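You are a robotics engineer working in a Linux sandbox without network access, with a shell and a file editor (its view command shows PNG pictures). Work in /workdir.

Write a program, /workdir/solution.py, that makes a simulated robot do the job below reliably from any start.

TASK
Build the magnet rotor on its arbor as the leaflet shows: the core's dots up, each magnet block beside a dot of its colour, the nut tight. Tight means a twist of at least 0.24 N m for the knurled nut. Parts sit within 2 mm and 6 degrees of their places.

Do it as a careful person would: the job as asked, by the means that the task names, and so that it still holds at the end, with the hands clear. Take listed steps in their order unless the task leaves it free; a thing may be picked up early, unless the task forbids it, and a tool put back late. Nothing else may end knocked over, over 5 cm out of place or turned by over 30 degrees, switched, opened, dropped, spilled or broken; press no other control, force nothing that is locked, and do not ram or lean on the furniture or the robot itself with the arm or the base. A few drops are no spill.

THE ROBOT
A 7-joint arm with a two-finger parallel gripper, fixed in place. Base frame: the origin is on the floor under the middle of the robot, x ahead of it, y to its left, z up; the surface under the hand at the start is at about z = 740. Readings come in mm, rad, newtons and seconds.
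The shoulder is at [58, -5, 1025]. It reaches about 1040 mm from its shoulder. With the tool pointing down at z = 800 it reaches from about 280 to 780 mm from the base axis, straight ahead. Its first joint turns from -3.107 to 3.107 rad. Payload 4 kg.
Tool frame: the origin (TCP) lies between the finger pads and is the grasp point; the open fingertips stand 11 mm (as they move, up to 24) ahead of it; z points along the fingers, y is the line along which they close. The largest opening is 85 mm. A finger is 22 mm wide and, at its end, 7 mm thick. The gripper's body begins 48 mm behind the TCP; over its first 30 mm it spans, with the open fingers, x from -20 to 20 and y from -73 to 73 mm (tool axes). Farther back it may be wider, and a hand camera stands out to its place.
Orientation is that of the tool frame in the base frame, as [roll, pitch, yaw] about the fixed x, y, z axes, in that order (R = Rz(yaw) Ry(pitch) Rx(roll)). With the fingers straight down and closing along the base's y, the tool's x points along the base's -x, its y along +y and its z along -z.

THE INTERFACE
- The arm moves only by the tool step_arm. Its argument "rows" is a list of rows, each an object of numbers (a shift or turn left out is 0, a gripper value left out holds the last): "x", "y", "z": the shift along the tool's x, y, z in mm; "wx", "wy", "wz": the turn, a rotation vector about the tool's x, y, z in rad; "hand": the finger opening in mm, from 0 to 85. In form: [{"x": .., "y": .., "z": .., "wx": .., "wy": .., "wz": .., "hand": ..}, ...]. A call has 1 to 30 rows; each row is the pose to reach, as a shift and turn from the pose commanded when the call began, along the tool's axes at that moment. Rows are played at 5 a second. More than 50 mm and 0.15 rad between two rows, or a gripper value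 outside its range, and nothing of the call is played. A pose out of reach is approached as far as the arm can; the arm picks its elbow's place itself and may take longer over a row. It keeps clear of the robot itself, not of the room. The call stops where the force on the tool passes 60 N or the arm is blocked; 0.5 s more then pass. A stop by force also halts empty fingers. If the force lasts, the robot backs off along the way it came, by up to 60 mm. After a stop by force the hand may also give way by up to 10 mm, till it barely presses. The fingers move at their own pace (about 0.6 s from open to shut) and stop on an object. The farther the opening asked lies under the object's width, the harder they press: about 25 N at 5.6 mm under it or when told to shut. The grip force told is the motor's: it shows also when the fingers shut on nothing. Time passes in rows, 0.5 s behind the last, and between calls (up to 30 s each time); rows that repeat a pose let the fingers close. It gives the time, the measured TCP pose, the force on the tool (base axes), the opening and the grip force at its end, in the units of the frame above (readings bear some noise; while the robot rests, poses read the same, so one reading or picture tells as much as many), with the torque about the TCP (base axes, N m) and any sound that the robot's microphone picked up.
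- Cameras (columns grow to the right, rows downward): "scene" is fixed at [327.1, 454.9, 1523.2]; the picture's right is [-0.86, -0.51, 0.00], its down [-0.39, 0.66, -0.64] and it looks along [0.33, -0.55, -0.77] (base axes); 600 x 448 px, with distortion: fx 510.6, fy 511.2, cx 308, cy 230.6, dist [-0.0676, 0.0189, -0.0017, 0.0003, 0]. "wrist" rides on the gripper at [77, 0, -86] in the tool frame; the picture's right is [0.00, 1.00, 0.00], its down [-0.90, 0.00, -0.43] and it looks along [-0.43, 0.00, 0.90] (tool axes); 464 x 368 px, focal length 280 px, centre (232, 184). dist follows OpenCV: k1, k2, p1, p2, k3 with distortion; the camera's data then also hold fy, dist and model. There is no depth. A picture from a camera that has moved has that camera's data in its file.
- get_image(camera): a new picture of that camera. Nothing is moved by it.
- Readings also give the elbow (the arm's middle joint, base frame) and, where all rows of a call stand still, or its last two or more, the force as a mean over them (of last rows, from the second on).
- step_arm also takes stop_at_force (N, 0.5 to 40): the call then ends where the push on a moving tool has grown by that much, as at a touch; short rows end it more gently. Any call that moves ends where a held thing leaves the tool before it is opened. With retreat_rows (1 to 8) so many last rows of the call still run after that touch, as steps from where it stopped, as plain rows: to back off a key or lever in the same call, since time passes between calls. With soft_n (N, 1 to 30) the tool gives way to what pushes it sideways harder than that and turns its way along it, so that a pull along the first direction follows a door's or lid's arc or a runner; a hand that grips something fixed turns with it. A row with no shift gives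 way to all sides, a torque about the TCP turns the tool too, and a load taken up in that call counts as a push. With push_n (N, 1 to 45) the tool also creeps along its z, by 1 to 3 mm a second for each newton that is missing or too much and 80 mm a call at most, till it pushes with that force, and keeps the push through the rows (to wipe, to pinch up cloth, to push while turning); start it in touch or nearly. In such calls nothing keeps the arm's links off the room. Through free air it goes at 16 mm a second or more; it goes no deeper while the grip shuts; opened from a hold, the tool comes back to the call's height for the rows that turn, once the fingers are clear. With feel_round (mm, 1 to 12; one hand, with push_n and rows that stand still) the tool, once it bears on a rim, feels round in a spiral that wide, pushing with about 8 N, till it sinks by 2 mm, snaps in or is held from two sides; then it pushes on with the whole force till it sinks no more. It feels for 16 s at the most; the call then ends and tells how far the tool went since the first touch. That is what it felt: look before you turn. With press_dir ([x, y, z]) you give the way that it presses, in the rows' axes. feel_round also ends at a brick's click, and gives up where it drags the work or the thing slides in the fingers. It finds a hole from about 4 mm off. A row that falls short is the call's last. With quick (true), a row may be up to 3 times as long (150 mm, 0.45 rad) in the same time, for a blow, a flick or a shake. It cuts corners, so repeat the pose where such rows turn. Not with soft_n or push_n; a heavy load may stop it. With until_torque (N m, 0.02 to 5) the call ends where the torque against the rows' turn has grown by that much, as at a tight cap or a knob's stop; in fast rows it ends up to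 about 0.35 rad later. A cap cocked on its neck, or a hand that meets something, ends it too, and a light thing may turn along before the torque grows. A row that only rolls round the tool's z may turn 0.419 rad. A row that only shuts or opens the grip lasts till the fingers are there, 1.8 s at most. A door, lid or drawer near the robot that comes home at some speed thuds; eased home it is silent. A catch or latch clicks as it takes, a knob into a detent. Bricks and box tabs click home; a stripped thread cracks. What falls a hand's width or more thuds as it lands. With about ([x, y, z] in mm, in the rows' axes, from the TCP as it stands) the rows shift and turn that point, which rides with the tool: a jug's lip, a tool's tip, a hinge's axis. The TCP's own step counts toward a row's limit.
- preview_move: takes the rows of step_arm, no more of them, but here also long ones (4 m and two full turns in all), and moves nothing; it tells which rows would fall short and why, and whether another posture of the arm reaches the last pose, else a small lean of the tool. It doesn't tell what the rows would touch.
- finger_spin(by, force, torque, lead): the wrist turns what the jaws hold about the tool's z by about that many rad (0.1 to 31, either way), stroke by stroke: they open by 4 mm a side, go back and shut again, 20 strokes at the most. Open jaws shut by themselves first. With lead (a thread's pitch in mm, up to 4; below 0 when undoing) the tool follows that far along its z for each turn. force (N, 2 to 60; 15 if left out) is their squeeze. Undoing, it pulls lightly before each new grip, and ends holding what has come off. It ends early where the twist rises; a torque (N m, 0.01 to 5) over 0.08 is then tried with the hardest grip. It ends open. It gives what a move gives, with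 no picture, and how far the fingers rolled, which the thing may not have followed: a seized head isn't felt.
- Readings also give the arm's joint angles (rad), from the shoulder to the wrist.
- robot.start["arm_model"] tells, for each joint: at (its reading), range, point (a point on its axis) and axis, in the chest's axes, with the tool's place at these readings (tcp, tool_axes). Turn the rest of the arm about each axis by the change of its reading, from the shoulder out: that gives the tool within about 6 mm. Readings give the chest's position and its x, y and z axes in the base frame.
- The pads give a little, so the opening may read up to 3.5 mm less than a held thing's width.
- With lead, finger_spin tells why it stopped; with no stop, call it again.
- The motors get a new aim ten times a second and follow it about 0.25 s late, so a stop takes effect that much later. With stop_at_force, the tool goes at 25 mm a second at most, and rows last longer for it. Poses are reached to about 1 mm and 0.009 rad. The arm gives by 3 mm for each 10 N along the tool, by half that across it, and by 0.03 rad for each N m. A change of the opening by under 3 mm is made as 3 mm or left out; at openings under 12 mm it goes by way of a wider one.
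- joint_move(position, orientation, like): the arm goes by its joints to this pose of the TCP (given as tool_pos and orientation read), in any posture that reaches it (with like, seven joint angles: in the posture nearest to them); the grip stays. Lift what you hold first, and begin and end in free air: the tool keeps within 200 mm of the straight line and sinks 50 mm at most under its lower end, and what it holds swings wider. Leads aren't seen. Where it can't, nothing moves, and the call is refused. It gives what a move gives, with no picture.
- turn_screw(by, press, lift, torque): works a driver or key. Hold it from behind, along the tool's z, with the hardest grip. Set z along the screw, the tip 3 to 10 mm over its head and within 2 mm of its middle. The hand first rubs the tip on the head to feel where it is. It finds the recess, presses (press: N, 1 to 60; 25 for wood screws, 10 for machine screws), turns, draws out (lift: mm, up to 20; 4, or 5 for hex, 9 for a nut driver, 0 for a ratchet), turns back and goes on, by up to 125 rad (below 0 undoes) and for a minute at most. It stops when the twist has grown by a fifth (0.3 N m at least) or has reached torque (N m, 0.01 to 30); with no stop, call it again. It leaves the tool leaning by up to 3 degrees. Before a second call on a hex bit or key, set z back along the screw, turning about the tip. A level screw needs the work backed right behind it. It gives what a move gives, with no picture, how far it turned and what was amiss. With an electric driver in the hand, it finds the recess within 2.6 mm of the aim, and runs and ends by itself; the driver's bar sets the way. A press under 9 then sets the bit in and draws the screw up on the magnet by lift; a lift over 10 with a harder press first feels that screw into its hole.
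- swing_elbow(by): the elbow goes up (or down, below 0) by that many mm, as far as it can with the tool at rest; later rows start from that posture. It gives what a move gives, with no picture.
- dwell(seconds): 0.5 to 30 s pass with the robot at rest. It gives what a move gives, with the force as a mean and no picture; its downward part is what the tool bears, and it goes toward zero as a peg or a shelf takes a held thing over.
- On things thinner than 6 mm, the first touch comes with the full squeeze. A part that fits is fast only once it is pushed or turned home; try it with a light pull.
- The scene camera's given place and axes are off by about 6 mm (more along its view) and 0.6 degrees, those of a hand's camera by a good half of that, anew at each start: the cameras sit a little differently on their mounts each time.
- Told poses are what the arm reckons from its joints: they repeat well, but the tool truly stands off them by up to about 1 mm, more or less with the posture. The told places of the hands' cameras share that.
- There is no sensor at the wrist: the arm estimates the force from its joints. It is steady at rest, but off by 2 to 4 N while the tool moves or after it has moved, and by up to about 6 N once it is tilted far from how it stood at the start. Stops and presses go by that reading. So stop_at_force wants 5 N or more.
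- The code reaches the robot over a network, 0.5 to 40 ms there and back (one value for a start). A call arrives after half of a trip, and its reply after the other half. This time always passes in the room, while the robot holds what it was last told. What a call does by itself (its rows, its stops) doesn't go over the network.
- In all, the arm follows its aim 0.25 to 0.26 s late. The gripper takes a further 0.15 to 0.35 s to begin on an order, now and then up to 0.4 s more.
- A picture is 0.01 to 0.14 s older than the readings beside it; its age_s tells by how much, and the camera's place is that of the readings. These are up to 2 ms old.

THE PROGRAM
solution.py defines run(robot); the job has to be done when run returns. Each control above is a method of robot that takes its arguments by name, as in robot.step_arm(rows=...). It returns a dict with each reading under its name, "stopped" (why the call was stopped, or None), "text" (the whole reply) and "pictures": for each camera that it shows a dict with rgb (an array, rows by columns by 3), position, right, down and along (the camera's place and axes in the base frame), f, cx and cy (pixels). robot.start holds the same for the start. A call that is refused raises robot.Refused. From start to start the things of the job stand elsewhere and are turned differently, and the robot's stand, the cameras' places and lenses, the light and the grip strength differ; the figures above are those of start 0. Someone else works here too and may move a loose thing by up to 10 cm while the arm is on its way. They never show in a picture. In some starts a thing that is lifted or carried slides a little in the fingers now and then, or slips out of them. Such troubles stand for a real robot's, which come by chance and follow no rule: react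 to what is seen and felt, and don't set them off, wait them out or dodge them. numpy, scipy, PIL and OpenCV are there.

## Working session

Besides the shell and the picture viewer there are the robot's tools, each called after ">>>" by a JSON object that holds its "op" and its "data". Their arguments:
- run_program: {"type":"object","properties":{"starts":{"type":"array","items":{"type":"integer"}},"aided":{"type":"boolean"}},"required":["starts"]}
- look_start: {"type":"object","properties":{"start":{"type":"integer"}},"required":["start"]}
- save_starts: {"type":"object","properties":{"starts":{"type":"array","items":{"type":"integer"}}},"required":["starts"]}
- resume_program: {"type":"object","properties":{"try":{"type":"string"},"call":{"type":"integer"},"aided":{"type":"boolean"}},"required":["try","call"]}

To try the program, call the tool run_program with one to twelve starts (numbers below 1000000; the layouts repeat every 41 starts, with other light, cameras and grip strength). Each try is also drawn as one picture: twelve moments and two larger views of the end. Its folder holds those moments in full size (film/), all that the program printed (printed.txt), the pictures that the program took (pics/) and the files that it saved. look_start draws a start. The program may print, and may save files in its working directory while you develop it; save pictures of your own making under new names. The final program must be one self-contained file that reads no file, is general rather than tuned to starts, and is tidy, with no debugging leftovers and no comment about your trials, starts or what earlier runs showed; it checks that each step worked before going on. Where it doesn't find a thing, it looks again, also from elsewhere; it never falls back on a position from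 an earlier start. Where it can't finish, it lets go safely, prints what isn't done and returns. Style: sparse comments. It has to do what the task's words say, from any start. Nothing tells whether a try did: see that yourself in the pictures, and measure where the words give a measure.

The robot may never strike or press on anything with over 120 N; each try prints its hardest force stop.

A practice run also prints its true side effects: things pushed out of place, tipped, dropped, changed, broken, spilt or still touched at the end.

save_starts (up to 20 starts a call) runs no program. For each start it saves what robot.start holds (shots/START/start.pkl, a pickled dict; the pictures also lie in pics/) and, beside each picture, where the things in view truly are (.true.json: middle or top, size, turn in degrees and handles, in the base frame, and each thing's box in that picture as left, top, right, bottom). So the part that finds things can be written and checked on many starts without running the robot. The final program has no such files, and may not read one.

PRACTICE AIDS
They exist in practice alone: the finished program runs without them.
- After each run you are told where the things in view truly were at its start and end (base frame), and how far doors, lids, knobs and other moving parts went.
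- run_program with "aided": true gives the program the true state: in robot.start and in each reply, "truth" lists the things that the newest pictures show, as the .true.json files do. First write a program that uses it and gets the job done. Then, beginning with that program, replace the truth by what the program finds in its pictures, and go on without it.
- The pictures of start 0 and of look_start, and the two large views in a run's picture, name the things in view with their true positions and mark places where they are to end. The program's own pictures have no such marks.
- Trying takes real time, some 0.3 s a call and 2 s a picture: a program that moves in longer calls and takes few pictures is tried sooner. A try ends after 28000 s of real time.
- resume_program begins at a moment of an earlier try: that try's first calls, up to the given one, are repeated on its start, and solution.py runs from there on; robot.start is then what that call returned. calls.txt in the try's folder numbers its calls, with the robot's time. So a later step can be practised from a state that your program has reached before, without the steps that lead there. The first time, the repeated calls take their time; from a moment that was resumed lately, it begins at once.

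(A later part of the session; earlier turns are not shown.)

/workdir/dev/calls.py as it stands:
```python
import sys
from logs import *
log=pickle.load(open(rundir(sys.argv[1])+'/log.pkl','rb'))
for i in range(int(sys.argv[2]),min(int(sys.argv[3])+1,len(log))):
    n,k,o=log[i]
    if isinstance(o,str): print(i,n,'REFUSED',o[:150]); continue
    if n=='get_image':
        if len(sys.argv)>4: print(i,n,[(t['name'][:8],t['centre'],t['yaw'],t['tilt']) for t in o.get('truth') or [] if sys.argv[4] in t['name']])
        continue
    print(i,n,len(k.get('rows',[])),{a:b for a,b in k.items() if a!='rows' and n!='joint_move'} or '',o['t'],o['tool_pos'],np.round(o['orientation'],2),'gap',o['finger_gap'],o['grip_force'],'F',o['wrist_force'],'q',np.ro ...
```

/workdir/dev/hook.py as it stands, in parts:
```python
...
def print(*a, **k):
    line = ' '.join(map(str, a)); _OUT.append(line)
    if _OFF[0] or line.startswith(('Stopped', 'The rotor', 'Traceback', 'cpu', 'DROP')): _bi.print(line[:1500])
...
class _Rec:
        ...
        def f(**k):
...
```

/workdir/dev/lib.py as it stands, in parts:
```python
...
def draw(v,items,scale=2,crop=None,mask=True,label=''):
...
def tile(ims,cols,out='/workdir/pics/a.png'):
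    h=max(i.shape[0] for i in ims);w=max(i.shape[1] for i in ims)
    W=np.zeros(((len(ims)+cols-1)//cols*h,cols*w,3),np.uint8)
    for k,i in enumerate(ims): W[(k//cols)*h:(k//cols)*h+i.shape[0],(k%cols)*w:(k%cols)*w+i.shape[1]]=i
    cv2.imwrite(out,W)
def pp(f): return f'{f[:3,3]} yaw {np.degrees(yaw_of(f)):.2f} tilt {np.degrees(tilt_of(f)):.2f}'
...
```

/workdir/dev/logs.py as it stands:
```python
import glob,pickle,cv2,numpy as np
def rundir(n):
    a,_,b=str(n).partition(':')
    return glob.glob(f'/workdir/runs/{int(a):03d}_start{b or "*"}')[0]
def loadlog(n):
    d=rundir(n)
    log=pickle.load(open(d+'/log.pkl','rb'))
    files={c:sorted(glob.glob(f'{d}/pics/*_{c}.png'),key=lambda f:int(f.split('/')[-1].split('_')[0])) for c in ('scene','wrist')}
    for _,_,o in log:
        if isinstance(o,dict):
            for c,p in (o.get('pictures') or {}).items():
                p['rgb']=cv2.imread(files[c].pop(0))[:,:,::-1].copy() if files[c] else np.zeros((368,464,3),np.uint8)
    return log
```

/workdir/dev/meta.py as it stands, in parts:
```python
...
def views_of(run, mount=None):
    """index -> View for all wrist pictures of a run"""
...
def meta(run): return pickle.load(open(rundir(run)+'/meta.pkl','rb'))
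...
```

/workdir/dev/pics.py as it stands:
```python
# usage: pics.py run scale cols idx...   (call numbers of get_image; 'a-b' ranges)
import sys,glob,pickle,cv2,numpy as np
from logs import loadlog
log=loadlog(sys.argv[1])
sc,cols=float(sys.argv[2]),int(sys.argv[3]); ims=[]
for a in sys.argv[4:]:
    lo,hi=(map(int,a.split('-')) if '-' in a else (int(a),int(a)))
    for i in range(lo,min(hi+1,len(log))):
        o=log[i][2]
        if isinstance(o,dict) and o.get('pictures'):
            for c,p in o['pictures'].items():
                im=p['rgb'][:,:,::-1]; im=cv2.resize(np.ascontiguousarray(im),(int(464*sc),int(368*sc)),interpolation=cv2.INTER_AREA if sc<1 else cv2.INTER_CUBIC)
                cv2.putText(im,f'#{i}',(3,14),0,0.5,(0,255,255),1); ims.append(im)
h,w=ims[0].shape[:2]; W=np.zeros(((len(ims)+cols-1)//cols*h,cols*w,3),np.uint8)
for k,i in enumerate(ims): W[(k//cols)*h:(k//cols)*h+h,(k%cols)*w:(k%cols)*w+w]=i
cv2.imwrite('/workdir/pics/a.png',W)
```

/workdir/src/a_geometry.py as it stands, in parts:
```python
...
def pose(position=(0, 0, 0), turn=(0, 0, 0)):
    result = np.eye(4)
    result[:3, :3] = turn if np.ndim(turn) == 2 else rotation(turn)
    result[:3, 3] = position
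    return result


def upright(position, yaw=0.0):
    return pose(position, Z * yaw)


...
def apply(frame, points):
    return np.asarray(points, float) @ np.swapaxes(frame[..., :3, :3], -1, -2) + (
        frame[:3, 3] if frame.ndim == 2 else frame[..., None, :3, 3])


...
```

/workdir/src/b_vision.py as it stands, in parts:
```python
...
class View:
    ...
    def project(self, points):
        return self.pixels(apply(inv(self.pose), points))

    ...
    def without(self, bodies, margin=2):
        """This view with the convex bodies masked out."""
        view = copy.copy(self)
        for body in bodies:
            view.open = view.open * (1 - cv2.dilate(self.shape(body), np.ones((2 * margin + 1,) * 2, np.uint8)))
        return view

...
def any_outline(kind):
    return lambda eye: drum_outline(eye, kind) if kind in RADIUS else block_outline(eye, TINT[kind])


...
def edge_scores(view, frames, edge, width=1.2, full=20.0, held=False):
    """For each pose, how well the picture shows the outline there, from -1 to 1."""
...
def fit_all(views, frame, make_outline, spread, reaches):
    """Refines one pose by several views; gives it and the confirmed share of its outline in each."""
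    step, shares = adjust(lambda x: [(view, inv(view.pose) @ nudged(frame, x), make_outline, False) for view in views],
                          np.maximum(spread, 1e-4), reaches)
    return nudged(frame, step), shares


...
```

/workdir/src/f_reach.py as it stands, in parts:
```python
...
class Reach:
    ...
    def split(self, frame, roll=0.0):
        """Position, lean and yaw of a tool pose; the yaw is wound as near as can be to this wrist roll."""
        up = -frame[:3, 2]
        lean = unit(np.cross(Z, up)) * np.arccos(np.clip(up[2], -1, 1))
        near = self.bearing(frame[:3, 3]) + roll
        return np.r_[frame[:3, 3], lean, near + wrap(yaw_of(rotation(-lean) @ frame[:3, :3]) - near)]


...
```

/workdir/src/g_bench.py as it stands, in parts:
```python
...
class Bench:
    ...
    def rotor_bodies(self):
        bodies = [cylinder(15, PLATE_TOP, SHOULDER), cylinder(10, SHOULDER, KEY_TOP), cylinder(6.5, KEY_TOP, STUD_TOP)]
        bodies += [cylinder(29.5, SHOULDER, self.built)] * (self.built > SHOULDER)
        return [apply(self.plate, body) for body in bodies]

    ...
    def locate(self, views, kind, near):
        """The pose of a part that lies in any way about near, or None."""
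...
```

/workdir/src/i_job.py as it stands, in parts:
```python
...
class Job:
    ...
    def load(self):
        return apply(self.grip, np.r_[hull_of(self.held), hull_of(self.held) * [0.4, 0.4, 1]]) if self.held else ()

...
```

```bash
cd /workdir/runs; grep -n "build nut" -A48 015_start6/trace.txt | cut -c1-200; echo; for s in 25 2 6 8 5 10 11 12; do echo "--- $s"; grep -E "^!!|lose|locate|inspect|lay_down|press|STOP|REFUS" 015_start$s/trace.txt | cut -c1-170 | head -14; done
```

```text
171:== #220 309s build nut 92.00
172-   #220 309s choose nut -> stage1 nut<[ 737.6 -291.1  746.7] y-0.0 t0.0> grasp<[ 738.5 -291.4  766.8] y-20.0 t4.6> w31.0 
173-   #222 312s remeasure  -> <[ 737.9 -290.9  746.5] y0.0 t0.0>
174-   #224 315s feel  -> -0.04
175-   #225 315s confirm  -> <[ 738.1 -290.9  746.6] y0.0 t0.2>
176-   #227 318s take  -> True
177-== #227 318s lay_down 
178-   #227 318s plan_rest  -> <[ 721.  -260.6  746.8] y-2.4 t0.0>
179-   #229 323s feel  -> 8.02
180-   #231 325s choose nut -> stage0 nut<[ 721.  -260.6  746.8] y-2.4 t0.0> grasp<[ 721.  -260.6  766. ] y-22.4 t0.0> w31.0 
181-   #233 326s remeasure  -> <[ 721.3 -261.2  746.9] y-2.4 t0.0>
182-   #235 329s feel  -> -0.07
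183-   #236 329s confirm  -> <[ 721.4 -261.   746.7] y-2.4 t0.3>
184-   #238 332s take  -> True
185-   #239 step_arm STOP stopped in row 8: the held thing left the tool; the commanded pose is now the measured one [673.2, -105.8, 796.3] 0.0
186-== #239 335s lose nut [ 673.4 -105.8  776.7]
187-   hint nut [ 673. -106.  741.] rough
188-   #243 note + nut[686 -157 747] -  hints ri co co co pockets 8
189-   #243 339s choose nut -> stage0 nut<[ 685.9 -157.3  746.7] y-0.0 t0.0> grasp<[ 685.9 -157.3  766. ] y-10.0 t0.0> w31.0 
190-   #245 341s remeasure  -> <[ 686.1 -157.5  747. ] y-0.0 t0.0>
191-   #247 344s feel  -> 0.19
192-   #248 344s confirm  -> <[ 686.6 -157.6  747.2] y-0.0 t0.1>
193-   #250 347s take  -> True
194-   #251 step_arm STOP stopped in row 10: the held thing left the tool; the commanded pose is now the measured one [644.9, -17.6, 881.5] 0.0
195-   #251 SOUND {'heard': 'thud'}
196-== #251 350s lose nut [645.6 -17.8 862. ]
197-   #254 352s measure_on_shaft  -> None
198-   #256 354s measure_on_shaft  -> None
199-   #256 354s is_in nut 92.00 -> False
200-   hint nut [646. -18. 741.] rough
201-   #258 note + nut[654 -58 747] -  hints ri co co co pockets 8
202-   #258 356s choose nut -> stage1 nut<[654.4 -58.  746.8] y-0.0 t0.0> grasp<[654.4 -69.4 765.4] y-90.0 t5.7> w31.0 
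203-   #260 362s remeasure  -> None
204-== #260 362s lose nut [654.4 -58.  746.8] True
205-   #260 362s take  -> False
206-   hint nut [654. -58. 741.] rough
207-   #262 note +  -  hints ri co co co pockets 8
208-   hint nut [654. -58. 741.] fine
209-== #262 364s inspect nut [654.4 -58.  740.8]
210-   #270 372s locate  -> None
211-   #270 note +  -  hints ri co co co pockets 8
212-   #270 note +  -  hints ri co co co pockets 8
213-   #270 note + nut[653 -57 747] -  hints ri co co co pockets 8
214-   #270 note +  -  hints ri co co co pockets 8
215-   #270 372s choose nut -> stage1 nut<[652.8 -56.9 746.8] y-0.0 t0.0> grasp<[652.8 -68.3 767.1] y-90.0 t5.7> w31.0 
216-   #272 384s remeasure  -> <[655.6 -48.8 747.3] y-0.0 t0.0>
217-   #272 384s take  -> False
218-   #272 384s choose nut -> stage1 nut<[655.6 -48.8 747.3] y-0.0 t0.0> grasp<[654.4 -47.1 773.8] y-54.9 t17.2> w31.0 
219-   route <[652.8 -68.3 819.8] y-90.0 t5.7> <[654.4 -47.1 819.8] y-54.9 t17.2> top 850.0 len 73.0

--- 25
   #198 finger_spin STOP the twist at the wrist rose to the torque asked for [150.0, -590.3, 851.6] 47.9
--- 2
== #22 35s lay_down 
   #143 step_arm STOP stopped in row 3: it sank and bears again, or is held from two sides; the commanded pose is now the measured one [668.8, 107.0, 842.3] 13.9
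== #184 266s lay_down 
   #185 step_arm STOP stopped in row 17: the held thing left the tool; the commanded pose is now the measured one [689.5, -40.2, 778.1] 44.1
== #185 271s lose ring [689.5 -40.2 758.3]
!! #185 271s lay_down  TROUBLE the end ring left the fingers
   #196 step_arm STOP stopped in row 12: the held thing left the tool; the commanded pose is now the measured one [693.0, 28.1, 855.2] 0.0
== #196 288s lose ring [693.1  28.  837.4]
== #206 301s lose ring [691.7  16.6 744.7] True
== #234 337s lay_down 
   #256 finger_spin STOP the twist at the wrist rose to the torque asked for [689.2, 99.3, 853.2] 47.3
--- 6
   #183 step_arm STOP stopped in row 12: the held thing left the tool; the commanded pose is now the measured one [602.2, 18.5, 877.1] 8.4
== #183 263s lose ring [601.6  18.4 859.5]
== #192 272s lose ring [562.4 -15.1 744.8] True
== #201 282s lay_down 
== #227 318s lay_down 
   #239 step_arm STOP stopped in row 8: the held thing left the tool; the commanded pose is now the measured one [673.2, -105.8, 796.3] 0.0
== #239 335s lose nut [ 673.4 -105.8  776.7]
   #251 step_arm STOP stopped in row 10: the held thing left the tool; the commanded pose is now the measured one [644.9, -17.6, 881.5] 0.0
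== #251 350s lose nut [645.6 -17.8 862. ]
== #260 362s lose nut [654.4 -58.  746.8] True
== #262 364s inspect nut [654.4 -58.  740.8]
   #270 372s locate  -> None
== #274 387s lose nut [655.6 -48.8 747.3] True
== #276 389s inspect nut [655.6 -48.8 740.8]
--- 8
== #19 35s lose ring [453.3  -3.5 744.8] True
   #110 step_arm STOP stopped in row 3: it sank and bears again, or is held from two sides; the commanded pose is now the measured one [630.7, 69.3, 843.3] 14.0
   #152 step_arm STOP stopped in row 12: the held thing left the tool; the commanded pose is now the measured one [639.8, 72.6, 900.1] 0.0
== #152 242s lose blue [640.2  73.  870.3]
== #159 248s inspect blue [638.9  98.3 741.1]
   #167 259s locate  -> <[642.8  96.9 765.6] y50.4 t0.2>
== #174 272s lay_down 
   #247 finger_spin STOP it turns too hard, or the strokes slip, at about 0.41 N m [640.3, 49.8, 855.6] 48.1
   #261 finger_spin STOP the twist at the wrist rose to the torque asked for [640.2, 49.8, 856.6] 46.7
--- 5
   #83 step_arm STOP stopped in row 7: the held thing left the tool; the commanded pose is now the measured one [622.4, 159.5, 810.4] 0.0
== #83 119s lose red [622.3 159.6 780.9]
== #87 123s inspect red [615.3 198.6 739.8]
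   #95 130s locate  -> <[615.6 198.7 756.4] y68.0 t87.2>
== #102 142s lay_down 
   #103 step_arm STOP stopped in row 7: the held thing left the tool; the commanded pose is now the measured one [660.4, 203.8, 827.7] 0.0
== #103 144s lose red [659.  207.4 802.2]
!! #103 144s lay_down  TROUBLE the red block left the fingers
== #106 147s inspect red [660.6 208.2 739.8]
   #114 155s locate  -> <[655.7 214.7 759.8] y50.4 t88.6>
== #121 169s lay_down 
== #132 188s lay_down 
   #148 step_arm STOP stopped in row 3: it sank and bears again, or is held from two sides; the commanded pose is now the measured one [648.1, 30.6, 842.4] 14.0
   #260 finger_spin STOP the twist at the wrist rose to the torque asked for [640.6, 50.4, 853.0] 46.8
--- 10
   #149 step_arm STOP stopped in row 3: it sank and bears again, or is held from two sides; the commanded pose is now the measured one [648.2, 120.1, 843.0] 13.9
== #194 280s lay_down 
   #218 finger_spin STOP the twist at the wrist rose to the torque asked for [641.2, 100.2, 854.6] 47.1
--- 11
== #22 37s lay_down 
   #49 step_arm STOP stopped in row 5: the held thing left the tool; the commanded pose is now the measured one [592.7, 359.0, 809.3] 0.0
== #49 82s lose core [592.7 358.9 793.4]
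   #121 step_arm STOP stopped in row 5: the held thing left the tool; the commanded pose is now the measured one [680.9, 76.7, 810.5] 0.0
== #121 178s lose red [681.3  76.6 781. ]
== #125 182s inspect red [692.7  25.9 740.3]
   #133 190s locate  -> <[694.2  26.4 759.9] y170.9 t87.6>
== #140 203s lay_down 
   #201 step_arm STOP stopped in row 3: it sank and bears again, or is held from two sides; the commanded pose is now the measured one [649.7, 229.9, 842.5] 14.0
== #227 336s lay_down 
   #264 finger_spin STOP the twist at the wrist rose to the torque asked for [659.3, 250.3, 853.7] 47.2
--- 12
== #24 41s lay_down 
   #39 step_arm STOP stopped in row 18: the held thing left the tool; the commanded pose is now the measured one [690.6, -49.4, 815.8] 15.9
== #39 68s lose ring [690.6 -49.4 797.5]
   #51 step_arm STOP stopped in row 6: the held thing left the tool; the commanded pose is now the measured one [713.4, -151.1, 801.4] 0.4
== #51 82s lose core [ 713.3 -151.   785.9]
== #196 275s lay_down 
   #233 finger_spin STOP the twist at the wrist rose to the torque asked for [690.8, -49.6, 853.2] 47.4
```

```bash
cd /workdir/runs; sed -n '219,275p' 015_start6/trace.txt | cut -c1-200; cd ../dev; python3 calls.py 15:6 258 300 nut | cut -c1-200; python3 calls.py 15:8 238 265 | cut -c1-220; python3 pics.py 15:6 0.8 4 258-282
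```

```text
   route <[652.8 -68.3 819.8] y-90.0 t5.7> <[654.4 -47.1 819.8] y-54.9 t17.2> top 850.0 len 73.0
   #274 387s remeasure  -> None
== #274 387s lose nut [655.6 -48.8 747.3] True
   #274 387s take  -> False
   hint nut [656. -49. 741.] rough
   #276 note +  -  hints ri co co co pockets 8
   hint nut [656. -49. 741.] fine
== #276 389s inspect nut [655.6 -48.8 740.8]
   #284 396s locate  -> None
   #284 note +  -  hints ri co co co pockets 8
   #284 note +  -  hints ri co co co pockets 8
   #284 note + nut[653 -57 747] -  hints ri co co co pockets 8
   #284 note +  -  hints ri co co co pockets 8
   #284 396s choose nut -> stage1 nut<[652.9 -57.1 746.8] y0.0 t0.0> grasp<[652.9 -68.4 767.1] y-90.0 t5.7> w31.0 
   #286 408s remeasure  -> <[655.6 -48.9 747.3] y0.0 t0.0>
   #286 408s take  -> False
   #286 408s choose nut -> stage1 nut<[655.6 -48.9 747.3] y0.0 t0.0> grasp<[654.3 -47.3 773.8] y-52.2 t17.2> w31.0 
   route <[652.9 -68.4 819.7] y-90.0 t5.7> <[654.3 -47.3 819.8] y-52.2 t17.2> top 850.0 len 73.0
   #288 411s remeasure  -> None
   #290 414s feel  -> 0.21
   #291 414s confirm  -> None
   #293 417s take  -> True
== #293 417s lay_down 
   #293 417s plan_rest  -> <[ 661.  -140.6  746.8] y29.7 t0.0>
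   route <[654.4 -47.3 789.9] y-52.2 t17.2> <[ 659.6 -140.2  789.4] y-22.4 t16.9> top 855.0 len 189.0
   #295 424s feel  -> 0.24
!! #295 424s lay_down  TROUBLE the nut did not meet the table
== #296 426s lay_down 
   #296 426s plan_rest  -> <[ 661.  -140.6  746.8] y29.7 t0.0>
   #298 432s feel  -> -0.15
!! #298 432s lay_down  TROUBLE the nut did not meet the table
== #299 434s lay_down 
   #299 434s plan_rest  -> <[ 661.  -140.6  746.8] y29.7 t0.0>
   #301 439s feel  -> -0.06
!! #301 439s lay_down  TROUBLE the nut did not meet the table
== #302 441s lay_down 
   #302 441s plan_rest  -> <[ 661.  -140.6  746.8] y29.7 t0.0>
   #304 447s feel  -> -0.16
!! #304 447s lay_down  TROUBLE the nut did not meet the table
== #305 449s lay_down 
   #305 449s plan_rest  -> <[ 661.  -140.6  746.8] y29.7 t0.0>
   #307 454s feel  -> -0.26
!! #307 454s lay_down  TROUBLE the nut did not meet the table
== #308 456s lay_down 
   #308 456s plan_rest  -> <[ 661.  -140.6  746.8] y29.7 t0.0>
   #310 462s feel  -> 0.14
!! #310 462s lay_down  TROUBLE the nut did not meet the table
== #311 464s lay_down 
   #311 464s plan_rest  -> <[ 661.  -140.6  746.8] y29.7 t0.0>
   #313 469s feel  -> -0.06
!! #313 469s lay_down  TROUBLE the nut did not meet the table
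== #314 471s lay_down 
   #314 471s plan_rest  -> <[ 661.  -140.6  746.8] y29.7 t0.0>
   #316 476s feel  -> -0.06
!! #316 476s lay_down  TROUBLE the nut did not meet the table
== #317 478s lay_down 
   #317 478s plan_rest  -> <[ 661.  -140.6  746.8] y29.7 t0.0>
258 get_image [('knurled ', [655.0, -54.0, 756.0], -143.0, 0)]
259 step_arm 21  361.8 [653.9, -69.5, 820.0] [ 3.14  0.1  -1.58] gap 47.1 0.1 F [0.9, -0.8, -1.2] q [-0.   0.9  0.3  1.2 -0.4  1.1 -1.2] 
260 get_image [('knurled ', [655.0, -54.0, 756.0], -143.0, 0)]
261 step_arm 7  363.7 [654.1, -58.4, 930.4] [-3.14  0.   -1.07] gap 85.2 0.0 F [0.8, -1.3, -0.8] q [ 0.   0.8  0.3  1.1 -0.2  1.3 -0.8] 
262 get_image [('knurled ', [655.0, -54.0, 756.0], -143.0, 0)]
263 step_arm 4  365.6 [654.4, -58.2, 875.6] [-3.14  0.   -1.1 ] gap 85.2 0.0 F [0.4, -0.8, -0.2] q [ 0.   0.8  0.3  1.2 -0.2  1.2 -0.8] 
264 get_image [('knurled ', [655.0, -54.0, 756.0], -143.0, 0)]
265 step_arm 4  366.9 [654.4, -58.6, 875.8] [ 3.14  0.   -0.8 ] gap 85.2 0.0 F [1.5, -0.2, -0.3] q [ 0.   0.8  0.2  1.2 -0.2  1.2 -0.6] 
266 get_image [('knurled ', [655.0, -54.0, 756.0], -143.0, 0)]
267 step_arm 12  369.9 [654.6, -58.3, 876.1] [-3.14  0.    0.61] gap 85.2 0.2 F [0.0, -0.7, -1.8] q [-0.2  0.8 -0.1  1.2  0.1  1.2  0.6] 
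268 get_image [('knurled ', [655.0, -54.0, 756.0], -143.0, 0)]
269 step_arm 6  371.6 [654.7, -57.8, 875.6] [3.14 0.   1.15] gap 85.2 0.0 F [-0.5, -0.6, -0.8] q [-0.2  0.8 -0.3  1.2  0.2  1.2  1.1] 
270 get_image [('knurled ', [655.0, -54.0, 756.0], -143.0, 0)]
271 step_arm 23  384.3 [652.4, -68.2, 819.8] [-3.14  0.1  -1.57] gap 47.1 0.1 F [0.3, -0.7, -0.6] q [-0.   0.9  0.3  1.2 -0.4  1.1 -1.2] 
272 get_image [('knurled ', [655.0, -54.0, 756.0], -143.0, 0)]
273 step_arm 9  387.0 [654.1, -47.6, 819.7] [ 3.14  0.3  -0.96] gap 47.1 0.1 F [0.2, -1.2, -0.1] q [-0.1  1.1  0.1  0.9 -0.3  1.4 -0.7] 
274 get_image [('knurled ', [655.0, -54.0, 756.0], -143.0, 0)]
275 step_arm 5  388.6 [655.6, -48.3, 930.9] [-3.14  0.   -0.96] gap 85.2 0.0 F [-0.1, -1.4, -0.5] q [ 0.   0.8  0.3  1.1 -0.2  1.3 -0.8] 
276 get_image [('knurled ', [655.0, -54.0, 756.0], -143.0, 0)]
277 step_arm 4  390.4 [655.8, -48.7, 875.4] [-3.14  0.   -1.08] gap 85.2 0.0 F [0.9, -0.7, -0.9] q [ 0.   0.8  0.3  1.2 -0.2  1.2 -0.8] 
278 get_image [('knurled ', [655.0, -54.0, 756.0], -143.0, 0)]
279 step_arm 4  391.8 [655.6, -48.6, 875.4] [ 3.14  0.   -0.78] gap 85.2 0.1 F [1.2, -0.4, -0.2] q [ 0.   0.8  0.2  1.2 -0.2  1.2 -0.6] 
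280 get_image [('knurled ', [655.0, -54.0, 756.0], -143.0, 0)]
281 step_arm 12  394.8 [655.7, -48.6, 875.3] [ 3.14 -0.    0.62] gap 85.2 0.1 F [0.4, -0.9, -0.6] q [-0.2  0.8 -0.1  1.2  0.1  1.2  0.6] 
282 get_image [('knurled ', [655.0, -54.0, 756.0], -143.0, 0)]
283 step_arm 4  396.1 [655.4, -48.6, 875.0] [3.14 0.   0.92] gap 85.2 0.0 F [0.7, -1.0, -0.5] q [-0.2  0.8 -0.2  1.1  0.2  1.2  0.9] 
284 get_image [('knurled ', [655.0, -54.0, 756.0], -143.0, 0)]
285 step_arm 21  408.2 [652.8, -68.4, 819.4] [-3.14  0.1  -1.57] gap 47.1 0.0 F [0.5, -0.6, -0.5] q [-0.   0.9  0.3  1.2 -0.4  1.1 -1.2] 
286 get_image [('knurled ', [655.0, -54.0, 756.0], -143.0, 0)]
287 step_arm 9  411.0 [654.8, -46.8, 819.5] [ 3.14  0.3  -0.91] gap 47.1 0.0 F [1.3, -1.9, -1.7] q [-0.1  1.1  0.1  0.9 -0.3  1.4 -0.6] 
288 get_image [('knurled ', [655.0, -54.0, 756.0], -143.0, 0)]
289 step_arm 2  412.0 [654.7, -47.4, 798.1] [ 3.14  0.3  -0.91] gap 47.1 0.1 F [-0.4, -0.8, -0.9] q [-0.1  1.1  0.1  0.9 -0.3  1.4 -0.6] 
290 step_arm 6 {'stop_at_force': 9} 413.7 [654.5, -47.4, 774.0] [ 3.14  0.3  -0.91] gap 47.1 0.1 F [0.5, -0.9, -0.6] q [-0.1  1.1  0.1  0.9 -0.3  1.4 -0.6] 
291 get_image [('knurled ', [655.0, -54.0, 756.0], -143.0, 0)]
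292 step_arm 1  415.4 [655.4, -47.3, 775.9] [-3.14  0.3  -0.91] gap 30.7 26.8 F [1.5, -0.3, 2.6] q [-0.1  1.1  0.1  0.9 -0.3  1.4 -0.6] 
293 step_arm 5  416.9 [654.6, -47.2, 790.4] [-3.14  0.3  -0.91] gap 30.7 26.4 F [0.5, -0.7, -1.5] q [-0.1  1.1  0.1  0.9 -0.3  1.4 -0.6] 
294 step_arm 13  420.3 [659.2, -140.6, 789.6] [-3.14  0.3  -0.39] gap 30.7 27.0 F [0.0, -1.6, -0.8] q [-0.2  1.2  0.1  0.6 -0.1  1.6 -0.1] 
295 step_arm 17 {'stop_at_force': 6} 424.2 [660.2, -140.2, 766.6] [-3.14  0.3  -0.39] gap 30.7 27.1 F [0.0, 0.0, -0.7] q [-0.2  1.3  0.1  0.6 -0.1  1.6 -0.1] 
296 step_arm 8  426.4 [659.7, -140.2, 827.5] [-3.14  0.3  -0.39] gap 30.7 26.7 F [0.6, -1.8, -1.1] q [-0.2  1.2  0.1  0.5 -0.1  1.7 -0.1] 
297 step_arm 3  427.8 [659.3, -140.0, 789.3] [-3.14  0.3  -0.39] gap 30.7 26.4 F [1.1, -0.3, -1.8] q [-0.2  1.2  0.1  0.6 -0.1  1.6 -0.1] 
298 step_arm 17 {'stop_at_force': 6} 431.7 [659.2, -139.5, 766.2] [-3.14  0.3  -0.39] gap 30.7 27.3 F [0.4, -0.7, -0.9] q [-0.2  1.3  0.1  0.6 -0.1  1.6 -0.1] 
299 step_arm 8  433.8 [659.6, -140.1, 827.4] [-3.14  0.3  -0.39] gap 30.7 26.5 F [0.7, -0.1, -0.4] q [-0.2  1.2  0.1  0.5 -0.1  1.7 -0.1] 
300 step_arm 3  435.2 [659.5, -139.9, 789.3] [-3.13  0.3  -0.39] gap 30.7 26.6 F [0.2, -1.2, -0.3] q [-0.2  1.2  0.1  0.6 -0.1  1.6 -0.1] 
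238 step_arm 13 {'stop_at_force': 7} 367.8 [641.2, 49.4, 860.1] [-3.14 -0.    0.17] gap 31.5 20.0 F [0.3, 0.7, -0.5] q [ 0.1  0.8 -0.1  1.2  0.   1.1  0.1] stopped in row 12: the force on the tool changed b
239 finger_spin 0 {'by': 6, 'force': 15, 'torque': 0.45, 'lead': 1.0} 390.0 [640.4, 49.3, 858.7] [ 3.14 -0.   -2.69] gap 47.6 0.1 F [-0.8, 0.0, -1.5] q [ 0.4  0.9  0.6  1.3 -0.5  1.2 -2.4] 
240 step_arm 2  390.9 [639.9, 49.3, 854.4] [-3.14  0.   -2.69] gap 47.6 0.1 F [-1.4, 0.0, -2.1] q [ 0.4  0.9  0.6  1.3 -0.5  1.2 -2.4] 
241 finger_spin 0 {'by': 25, 'force': 15, 'torque': 0.45, 'lead': 1.0} 451.6 [640.8, 49.4, 852.3] [ 3.13 -0.    3.08] gap 47.1 0.1 F [-1.1, 1.7, -1.0] q [ 0.4  0.9  0.7  1.3 -0.6  1.2 -2.9] 
242 step_arm 2  452.6 [640.7, 49.5, 854.4] [-3.14  0.    3.08] gap 47.6 0.1 F [-0.1, 1.6, -0.7] q [ 0.4  0.9  0.8  1.3 -0.6  1.2 -2.9] 
243 finger_spin 0 {'by': 25, 'force': 15, 'torque': 0.45, 'lead': 1.0} 512.9 [639.7, 49.3, 851.3] [ 3.14 -0.01  3.07] gap 47.1 0.2 F [-0.2, -0.4, -0.6] q [ 0.4  0.9  0.7  1.3 -0.6  1.2 -2.9] 
244 step_arm 2  513.9 [641.3, 49.7, 854.9] [3.14 0.   3.07] gap 47.6 0.0 F [-0.5, 1.1, -0.8] q [ 0.4  0.9  0.8  1.3 -0.6  1.2 -2.9] 
245 finger_spin 0 {'by': 25, 'force': 15, 'torque': 0.45, 'lead': 1.0} 573.9 [640.3, 50.3, 853.6] [-3.14 -0.    3.08] gap 47.1 0.0 F [-1.1, 0.5, -0.4] q [ 0.4  0.9  0.8  1.3 -0.6  1.2 -2.9] 
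246 step_arm 2  574.8 [641.1, 49.7, 854.7] [3.13 0.   3.08] gap 47.1 0.1 F [-1.1, 0.6, -1.1] q [ 0.4  0.9  0.8  1.3 -0.6  1.2 -2.9] 
247 finger_spin 0 {'by': 25, 'force': 15, 'torque': 0.45, 'lead': 1.0} 659.9 [640.3, 49.8, 855.6] [-3.14  0.02 -2.15] gap 48.1 0.1 F [-1.1, 0.0, 0.5] q [ 0.3  0.8  0.5  1.3 -0.4  1.1 -1.9] it turns too hard, or the strok
248 step_arm 2  660.9 [640.7, 49.3, 854.4] [-3.14  0.   -2.15] gap 48.1 0.0 F [-1.5, 0.1, -0.2] q [ 0.3  0.8  0.5  1.3 -0.4  1.1 -1.9] 
249 finger_spin 0 {'by': 25, 'force': 15, 'torque': 0.45, 'lead': 1.0} 724.4 [640.7, 49.5, 854.8] [ 3.14  0.01 -2.94] gap 47.6 0.1 F [-1.1, 0.7, -0.8] q [ 0.4  0.9  0.7  1.3 -0.6  1.2 -2.6] 
250 step_arm 2  725.3 [640.0, 49.0, 855.0] [-3.14  0.   -2.94] gap 48.1 0.1 F [-0.8, 1.0, -0.7] q [ 0.4  0.9  0.7  1.3 -0.6  1.2 -2.6] 
251 finger_spin 0 {'by': 25, 'force': 15, 'torque': 0.45, 'lead': 1.0} 790.2 [640.1, 49.4, 855.1] [ 3.14  0.   -3.1 ] gap 47.6 0.0 F [-0.4, 0.1, -2.1] q [ 0.4  0.9  0.7  1.3 -0.6  1.2 -2.8] 
252 step_arm 2  791.1 [641.0, 49.0, 855.1] [-3.14  0.   -3.1 ] gap 47.6 0.0 F [-0.6, 0.5, -1.8] q [ 0.4  0.9  0.7  1.3 -0.6  1.2 -2.8] 
253 finger_spin 0 {'by': 25, 'force': 15, 'torque': 0.45, 'lead': 1.0} 867.0 [640.3, 50.1, 856.4] [-3.13  0.   -1.92] gap 47.6 0.1 F [-2.1, 0.8, -0.4] q [ 0.3  0.8  0.5  1.3 -0.4  1.1 -1.7] 
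254 step_arm 3  868.1 [640.4, 50.5, 873.8] [-3.13  0.   -1.92] gap 47.6 0.1 F [-2.2, 0.6, -1.3] q [ 0.3  0.8  0.5  1.3 -0.4  1.1 -1.8] 
255 step_arm 10  870.7 [644.8, 61.0, 904.0] [ 3.14  0.   -0.91] gap 47.6 0.1 F [-1.5, -0.1, -0.7] q [ 0.2  0.8  0.2  1.2 -0.2  1.2 -0.9] 
257 step_arm 9  873.0 [629.0, 48.4, 904.3] [ 3.14 -0.    0.08] gap 47.6 0.0 F [-2.0, -0.8, -0.1] q [ 0.1  0.7 -0.   1.2  0.   1.2 -0. ] 
259 step_arm 2  874.0 [640.3, 50.1, 879.3] [-3.14  0.    0.09] gap 47.6 0.1 F [-1.5, 0.3, -0.6] q [ 0.1  0.8 -0.   1.2  0.   1.1 -0. ] 
260 step_arm 6  875.8 [640.4, 49.2, 854.5] [-3.14  0.    0.08] gap 47.6 0.1 F [-1.6, -0.1, -0.2] q [ 0.1  0.8 -0.   1.2  0.   1.1 -0. ] 
261 finger_spin 0 {'by': 25, 'force': 15, 'torque': 0.45, 'lead': 1.0} 944.8 [640.2, 49.8, 856.6] [ 3.14  0.01 -1.04] gap 46.7 0.0 F [-2.3, -0.7, 0.0] q [ 0.2  0.8  0.2  1.3 -0.2  1.1 -1. ] the twist at the wrist rose to
262 step_arm 3  945.9 [640.4, 49.8, 874.3] [ 3.14  0.01 -1.04] gap 46.7 0.0 F [-2.0, -0.9, -0.1] q [ 0.2  0.8  0.2  1.2 -0.2  1.1 -1. ] 
263 step_arm 3  947.1 [634.2, 59.8, 904.1] [-3.14 -0.   -1.04] gap 46.7 0.0 F [-1.7, 1.2, -0.9] q [ 0.2  0.8  0.3  1.2 -0.2  1.2 -1. ] 
265 step_arm 7  949.0 [633.9, 59.4, 962.9] [-3.14 -0.   -1.04] gap 46.7 0.0 F [-1.0, -0.7, -1.7] q [ 0.2  0.7  0.3  1.1 -0.2  1.3 -1. ] 
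```

View /workdir/pics/a.png

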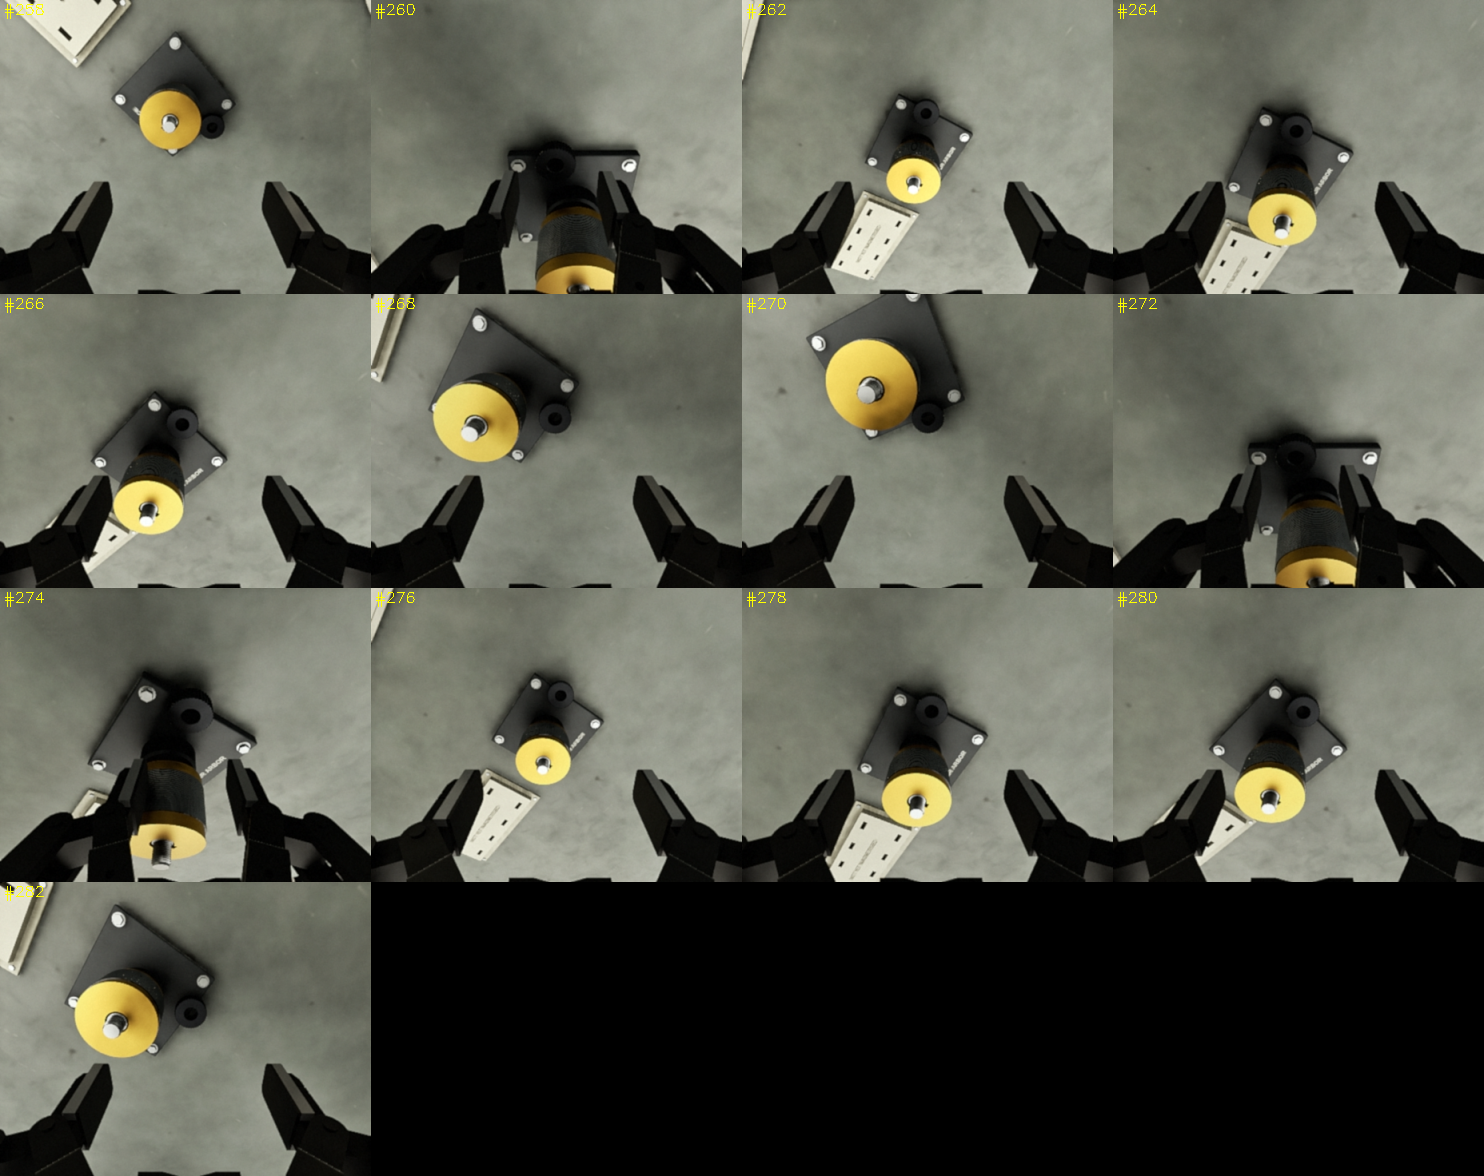

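```bash
cd /workdir/dev; ls ../runs/015_start8 ../runs/015_start8/film | head -40; python3 - <<'E'
from logs import *
import pickle,glob
for d in sorted(glob.glob('/workdir/runs/01[345]*')):
    log=pickle.load(open(d+'/log.pkl','rb'))
    g=[o['grip_force'] for n,k,o in log if isinstance(o,dict) and 'grip_force' in o and o['grip_force']>5]
    sp=[(round(o['fingers rolled'],1),o['strokes']) for n,k,o in log if n=='finger_spin']
    print(d[-12:],np.median(g),sp)
log=pickle.load(open(rundir('15:8')+'/log.pkl','rb'))
print(log[247][2]['text'][-600:]); print(log[249][2]['text'][-300:]);print(log[261][2]['text'][-300:])
E
```

```text
../runs/015_start8:
calls.txt
film
film.png
log.pkl
meta.pkl
pics
printed.txt
solution.py
trace.txt

../runs/015_start8/film:
00_0s.png
01_31s.png
02_62s.png
03_86s.png
04_108s.png
05_138s.png
06_199s.png
07_252s.png
08_312s.png
09_390s.png
10_724s.png
11_949s.png
s/013_start0 24.8 [(15.5, 6), (12.6, 5), (12.6, 6), (11.3, 7)]
s/013_start1 41.7 [(16.2, 6), (12.6, 5), (8.8, 5)]
/013_start25 40.7 []
/014_start10 43.7 [(15.9, 6), (12.6, 5), (0.0, 0)]
/014_start11 23.8 []
/014_start12 27.8 []
/014_start13 35.9 [(15.9, 6), (12.4, 5), (9.6, 6)]
/014_start14 37.8 [(15.9, 6), (12.6, 5), (9.7, 6)]
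s/014_start2 42.7 []
s/014_start3 38.8 [(15.7, 6), (12.6, 5), (12.6, 5), (0.0, 2)]
s/014_start5 29.7 []
s/014_start6 26.8 []
s/014_start7 29.8 [(15.9, 6), (12.6, 5), (9.7, 6), (12.6, 6), (0.5, 2)]
s/014_start8 19.95 []
s/014_start9 36.8 [(15.9, 6), (12.6, 5), (9.4, 6)]
/015_start10 43.8 [(6.0, 3), (12.9, 5), (12.6, 5), (10.6, 6), (0.0, 2)]
/015_start11 23.8 [(6.0, 3), (12.7, 5), (12.6, 5), (9.4, 6)]
/015_start12 27.8 [(6.0, 3), (12.9, 5), (12.6, 5), (9.5, 6)]
s/015_start2 42.75 [(6.0, 3), (12.6, 5), (12.6, 5), (6.9, 5)]
/015_start25 40.7 [(6.0, 3), (12.7, 5), (12.7, 5), (7.6, 5)]
s/015_start5 29.7 [(6.0, 3), (13.1, 5), (12.6, 5), (5.6, 4)]
s/015_start6 26.8 []
s/015_start8 19.9 [(6.0, 3), (13.1, 5), (12.6, 5), (12.6, 5), (11.2, 8), (10.2, 5), (12.7, 5), (11.4, 6), (10.5, 8)]
t: 659.9
tool_pos: [640.3, 49.8, 855.6]
orientation: [-3.14, 0.016, -2.15]
wrist_force: [-1.1, 0.0, 0.5]
mean force: [-1.14, 0.04, 0.6]
moment: [-0.12, -0.05, 0.16]
finger_gap: 48.1
grip_force: 0.1
joint angles: [0.337, 0.841, 0.511, 1.281, -0.431, 1.117, -1.934]
elbow: [359.8, 98.9, 1303.2]
chest position: [0.2, 0.1, 1025.0]
chest axes: [[1.0, 0.0, 0.0], [0.0, 1.0, 0.0], [0.0, 0.0, 1.0]]
fingers rolled: 11.205
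strokes: 8
stopped: it turns too hard, or the strokes slip, at about 0.41 N m
77, -0.76]
moment: [-0.15, -0.26, 0.22]
finger_gap: 47.6
grip_force: 0.1
joint angles: [0.426, 0.88, 0.693, 1.285, -0.571, 1.162, -2.632]
elbow: [360.1, 129.0, 1290.0]
chest position: [0.2, 0.1, 1025.0]
chest axes: [[1.0, 0.0, 0.0], [0.0, 1.0, 0.0], [0.0, 0.0, 1.0]]
fingers rolled: 10.228
strokes: 5
ip_force: 0.0
joint angles: [0.206, 0.819, 0.246, 1.251, -0.206, 1.1, -0.983]
elbow: [363.1, 58.1, 1310.8]
chest position: [0.2, 0.1, 1025.0]
chest axes: [[1.0, 0.0, 0.0], [0.0, 1.0, 0.0], [0.0, 0.0, 1.0]]
fingers rolled: 10.542
strokes: 8
stopped: the twist at the wrist rose to the torque asked for
```

```bash
cd /workdir; tail -12 runs/015_start10/calls.txt | cut -c1-160; cp solution.py /tmp/keep.py; cat > solution.py <<'E'
import numpy as np
def run(robot):
    def nut():
        o=robot.get_image(camera='scene')
        return [(t['yaw'],t['centre'][2]) for t in o['truth'] if 'nut' in t['name']]
    print(robot.start['moment'],nut())
    o=robot.step_arm(rows=[{'hand':0}]); print('shut',o['moment'],o['finger_gap'],nut())
    for k in range(14):
        o=robot.step_arm(rows=[{'wz':0.006*(1 if k<6 else 2)}]*3); print(k,o['moment'][2],round(o['orientation'][2],3),o['finger_gap'],o.get('heard'),nut())
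        if abs(o['moment'][2])>0.75: break
    o=robot.step_arm(rows=[{'hand':47}]); print('open',o['moment'],nut())
E
```

```text
211 327.0 s step_arm
212 388.5 s finger_spin
213 389.4 s step_arm
214 450.5 s finger_spin
215 451.5 s step_arm
216 518.5 s finger_spin
217 519.4 s step_arm
218 531.5 s finger_spin
219 532.8 s step_arm
220 534.2 s step_arm
221 534.2 s get_image
222 536.1 s step_arm
```

>>> {"op": "resume_program", "data": {"try": "015_start10", "call": 218, "aided": true}}

```text
start 10: the program ran to its end; ended at 551 s after 33 calls; force stops 0; side effects: none; picture: runs/016_start10/film.png
truly, at the start (base frame, mm): rotor core middle [618.0, -18.0, 755.0], turned 150.0 degrees; end ring middle [724.0, -23.0, 744.0], turned 120.0 degrees; end ring middle [507.0, -181.0, 744.0], turned -84.0 degrees; magnet block middle [605.0, 367.0, 759.0], turned 0.0 degrees; magnet block middle [655.0, 367.0, 759.0], turned 0.0 degrees; magnet block middle [605.0, 322.0, 759.0], turned 0.0 degrees; magnet block middle [655.0, 322.0, 759.0], turned 0.0 degrees; magnet block middle [605.0, 277.0, 759.0], turned 0.0 degrees; magnet block middle [655.0, 277.0, 759.0], turned 0.0 degrees; magnet block middle [605.0, 232.0, 759.0], turned 0.0 degrees; magnet block middle [655.0, 232.0, 759.0], turned 0.0 degrees; knurled nut middle [824.0, -149.0, 746.0], turned -79.0 degrees
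truly, at the end (base frame, mm): rotor core middle [640.0, 100.0, 803.0], turned 180.0 degrees; end ring middle [640.0, 100.0, 784.0], turned 180.0 degrees; end ring middle [640.0, 100.0, 822.0], turned -179.0 degrees; knurled nut middle [640.0, 100.0, 832.0], turned 115.0 degrees; leaflet middle [938.0, 166.0, 873.0], turned -93.0 degrees
[-0.05, -0.16, 0.02] [(116.0, 832.0)]
shut [0.0, -0.42, 0.14] 31.3 [(116.0, 832.0)]
0 0.28 -1.161 31.3 None [(116.0, 832.0)]
1 0.46 -1.166 31.3 None [(116.0, 832.0)]
2 0.48 -1.171 31.3 None [(116.0, 832.0)]
3 0.43 -1.175 31.3 None [(116.0, 832.0)]
4 0.45 -1.18 31.3 None [(116.0, 832.0)]
5 0.43 -1.185 31.3 None [(116.0, 832.0)]
6 0.49 -1.195 31.3 None [(116.0, 832.0)]
7 0.49 -1.206 31.3 None [(115.0, 832.0)]
8 0.52 -1.218 31.6 None [(115.0, 832.0)]
9 0.51 -1.234 31.6 None [(115.0, 832.0)]
10 0.46 -1.248 31.6 None [(115.0, 832.0)]
11 0.44 -1.262 31.6 None [(115.0, 832.0)]
12 0.34 -1.269 31.6 None [(115.0, 832.0)]
13 0.39 -1.285 31.6 None [(115.0, 832.0)]
open [0.04, 0.12, 0.0] [(115.0, 832.0)]
```

```bash
cd /workdir/dev; cp /tmp/keep.py ../solution.py; cat > t_loc.py <<'E'
from meta import *
run,kind,built=sys.argv[1],sys.argv[2],float(sys.argv[3]); ks=[int(a) for a in sys.argv[4].split(',')]; near=np.array([float(a) for a in sys.argv[5].split(',')])
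V,log=views_of(run); m,plate=meta(run); b=Bench(log[0][2]); b.plate=plate; b.built=built
views=[V[k] for k in ks]; t=time.time(); f=b.locate(views,kind,near); print('found',None if f is None else pp(f),time.time()-t)
name={'ring':'end ring','core':'rotor core','nut':'knurled nut'}.get(kind,'magnet block')
T=[t for v in views for t in v.truth if t['name']==name and norm(np.array(t['centre'][:2])-near[:2])<80]; print(T[:1])
if T:
    g=upright(T[0]['centre']); g2,sh=fit_all([v.without(b.rotor_bodies()) for v in views],g,any_outline(kind),[4,4,4,.2,.2,.2],(5,4,3,2,1.5,1.5)); print('from truth',pp(g2),sh)
    print([edge_scores(v,[g2],any_outline(kind)(apply(inv(g2),v.pose[:3,3])),2.5,40) for v in views])
    if f is None: f=g2
ims=[]
for v in views:
    u=v.project(f[:3,3]).astype(int); x0,y0=np.clip(u-50,0,[364,268]); v=copy.copy(v); v.rgb=255*(v.rgb.clip(0,255)/255)**0.55
    ims.append(draw(v,[(f,any_outline(kind))],3.5,(x0,y0,x0+100,y0+100)))
tile(ims,4)
E
python3 t_loc.py 15:6 nut 86 264,266,268,270 654,-58,740.8
```

```text
found [655.84 -54.2  757.  ] yaw -154.91 tilt 0.84 5.596803665161133
[{'name': 'knurled nut', 'centre': [655.0, -54.0, 756.0], 'size': [31.0, 31.0, 12.0], 'yaw': -143.0, 'tilt': 0, 'foot_top_z': [750.0, 762.0]}]
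from truth [655.83 -54.2  756.99] yaw -0.74 tilt 0.88 [np.float64(0.7090909090909091), np.float64(0.6481481481481481), np.float64(0.8148148148148148), np.float64(0.851063829787234)]
[array([0.35]), array([0.39]), array([0.45]), array([0.46])]
```

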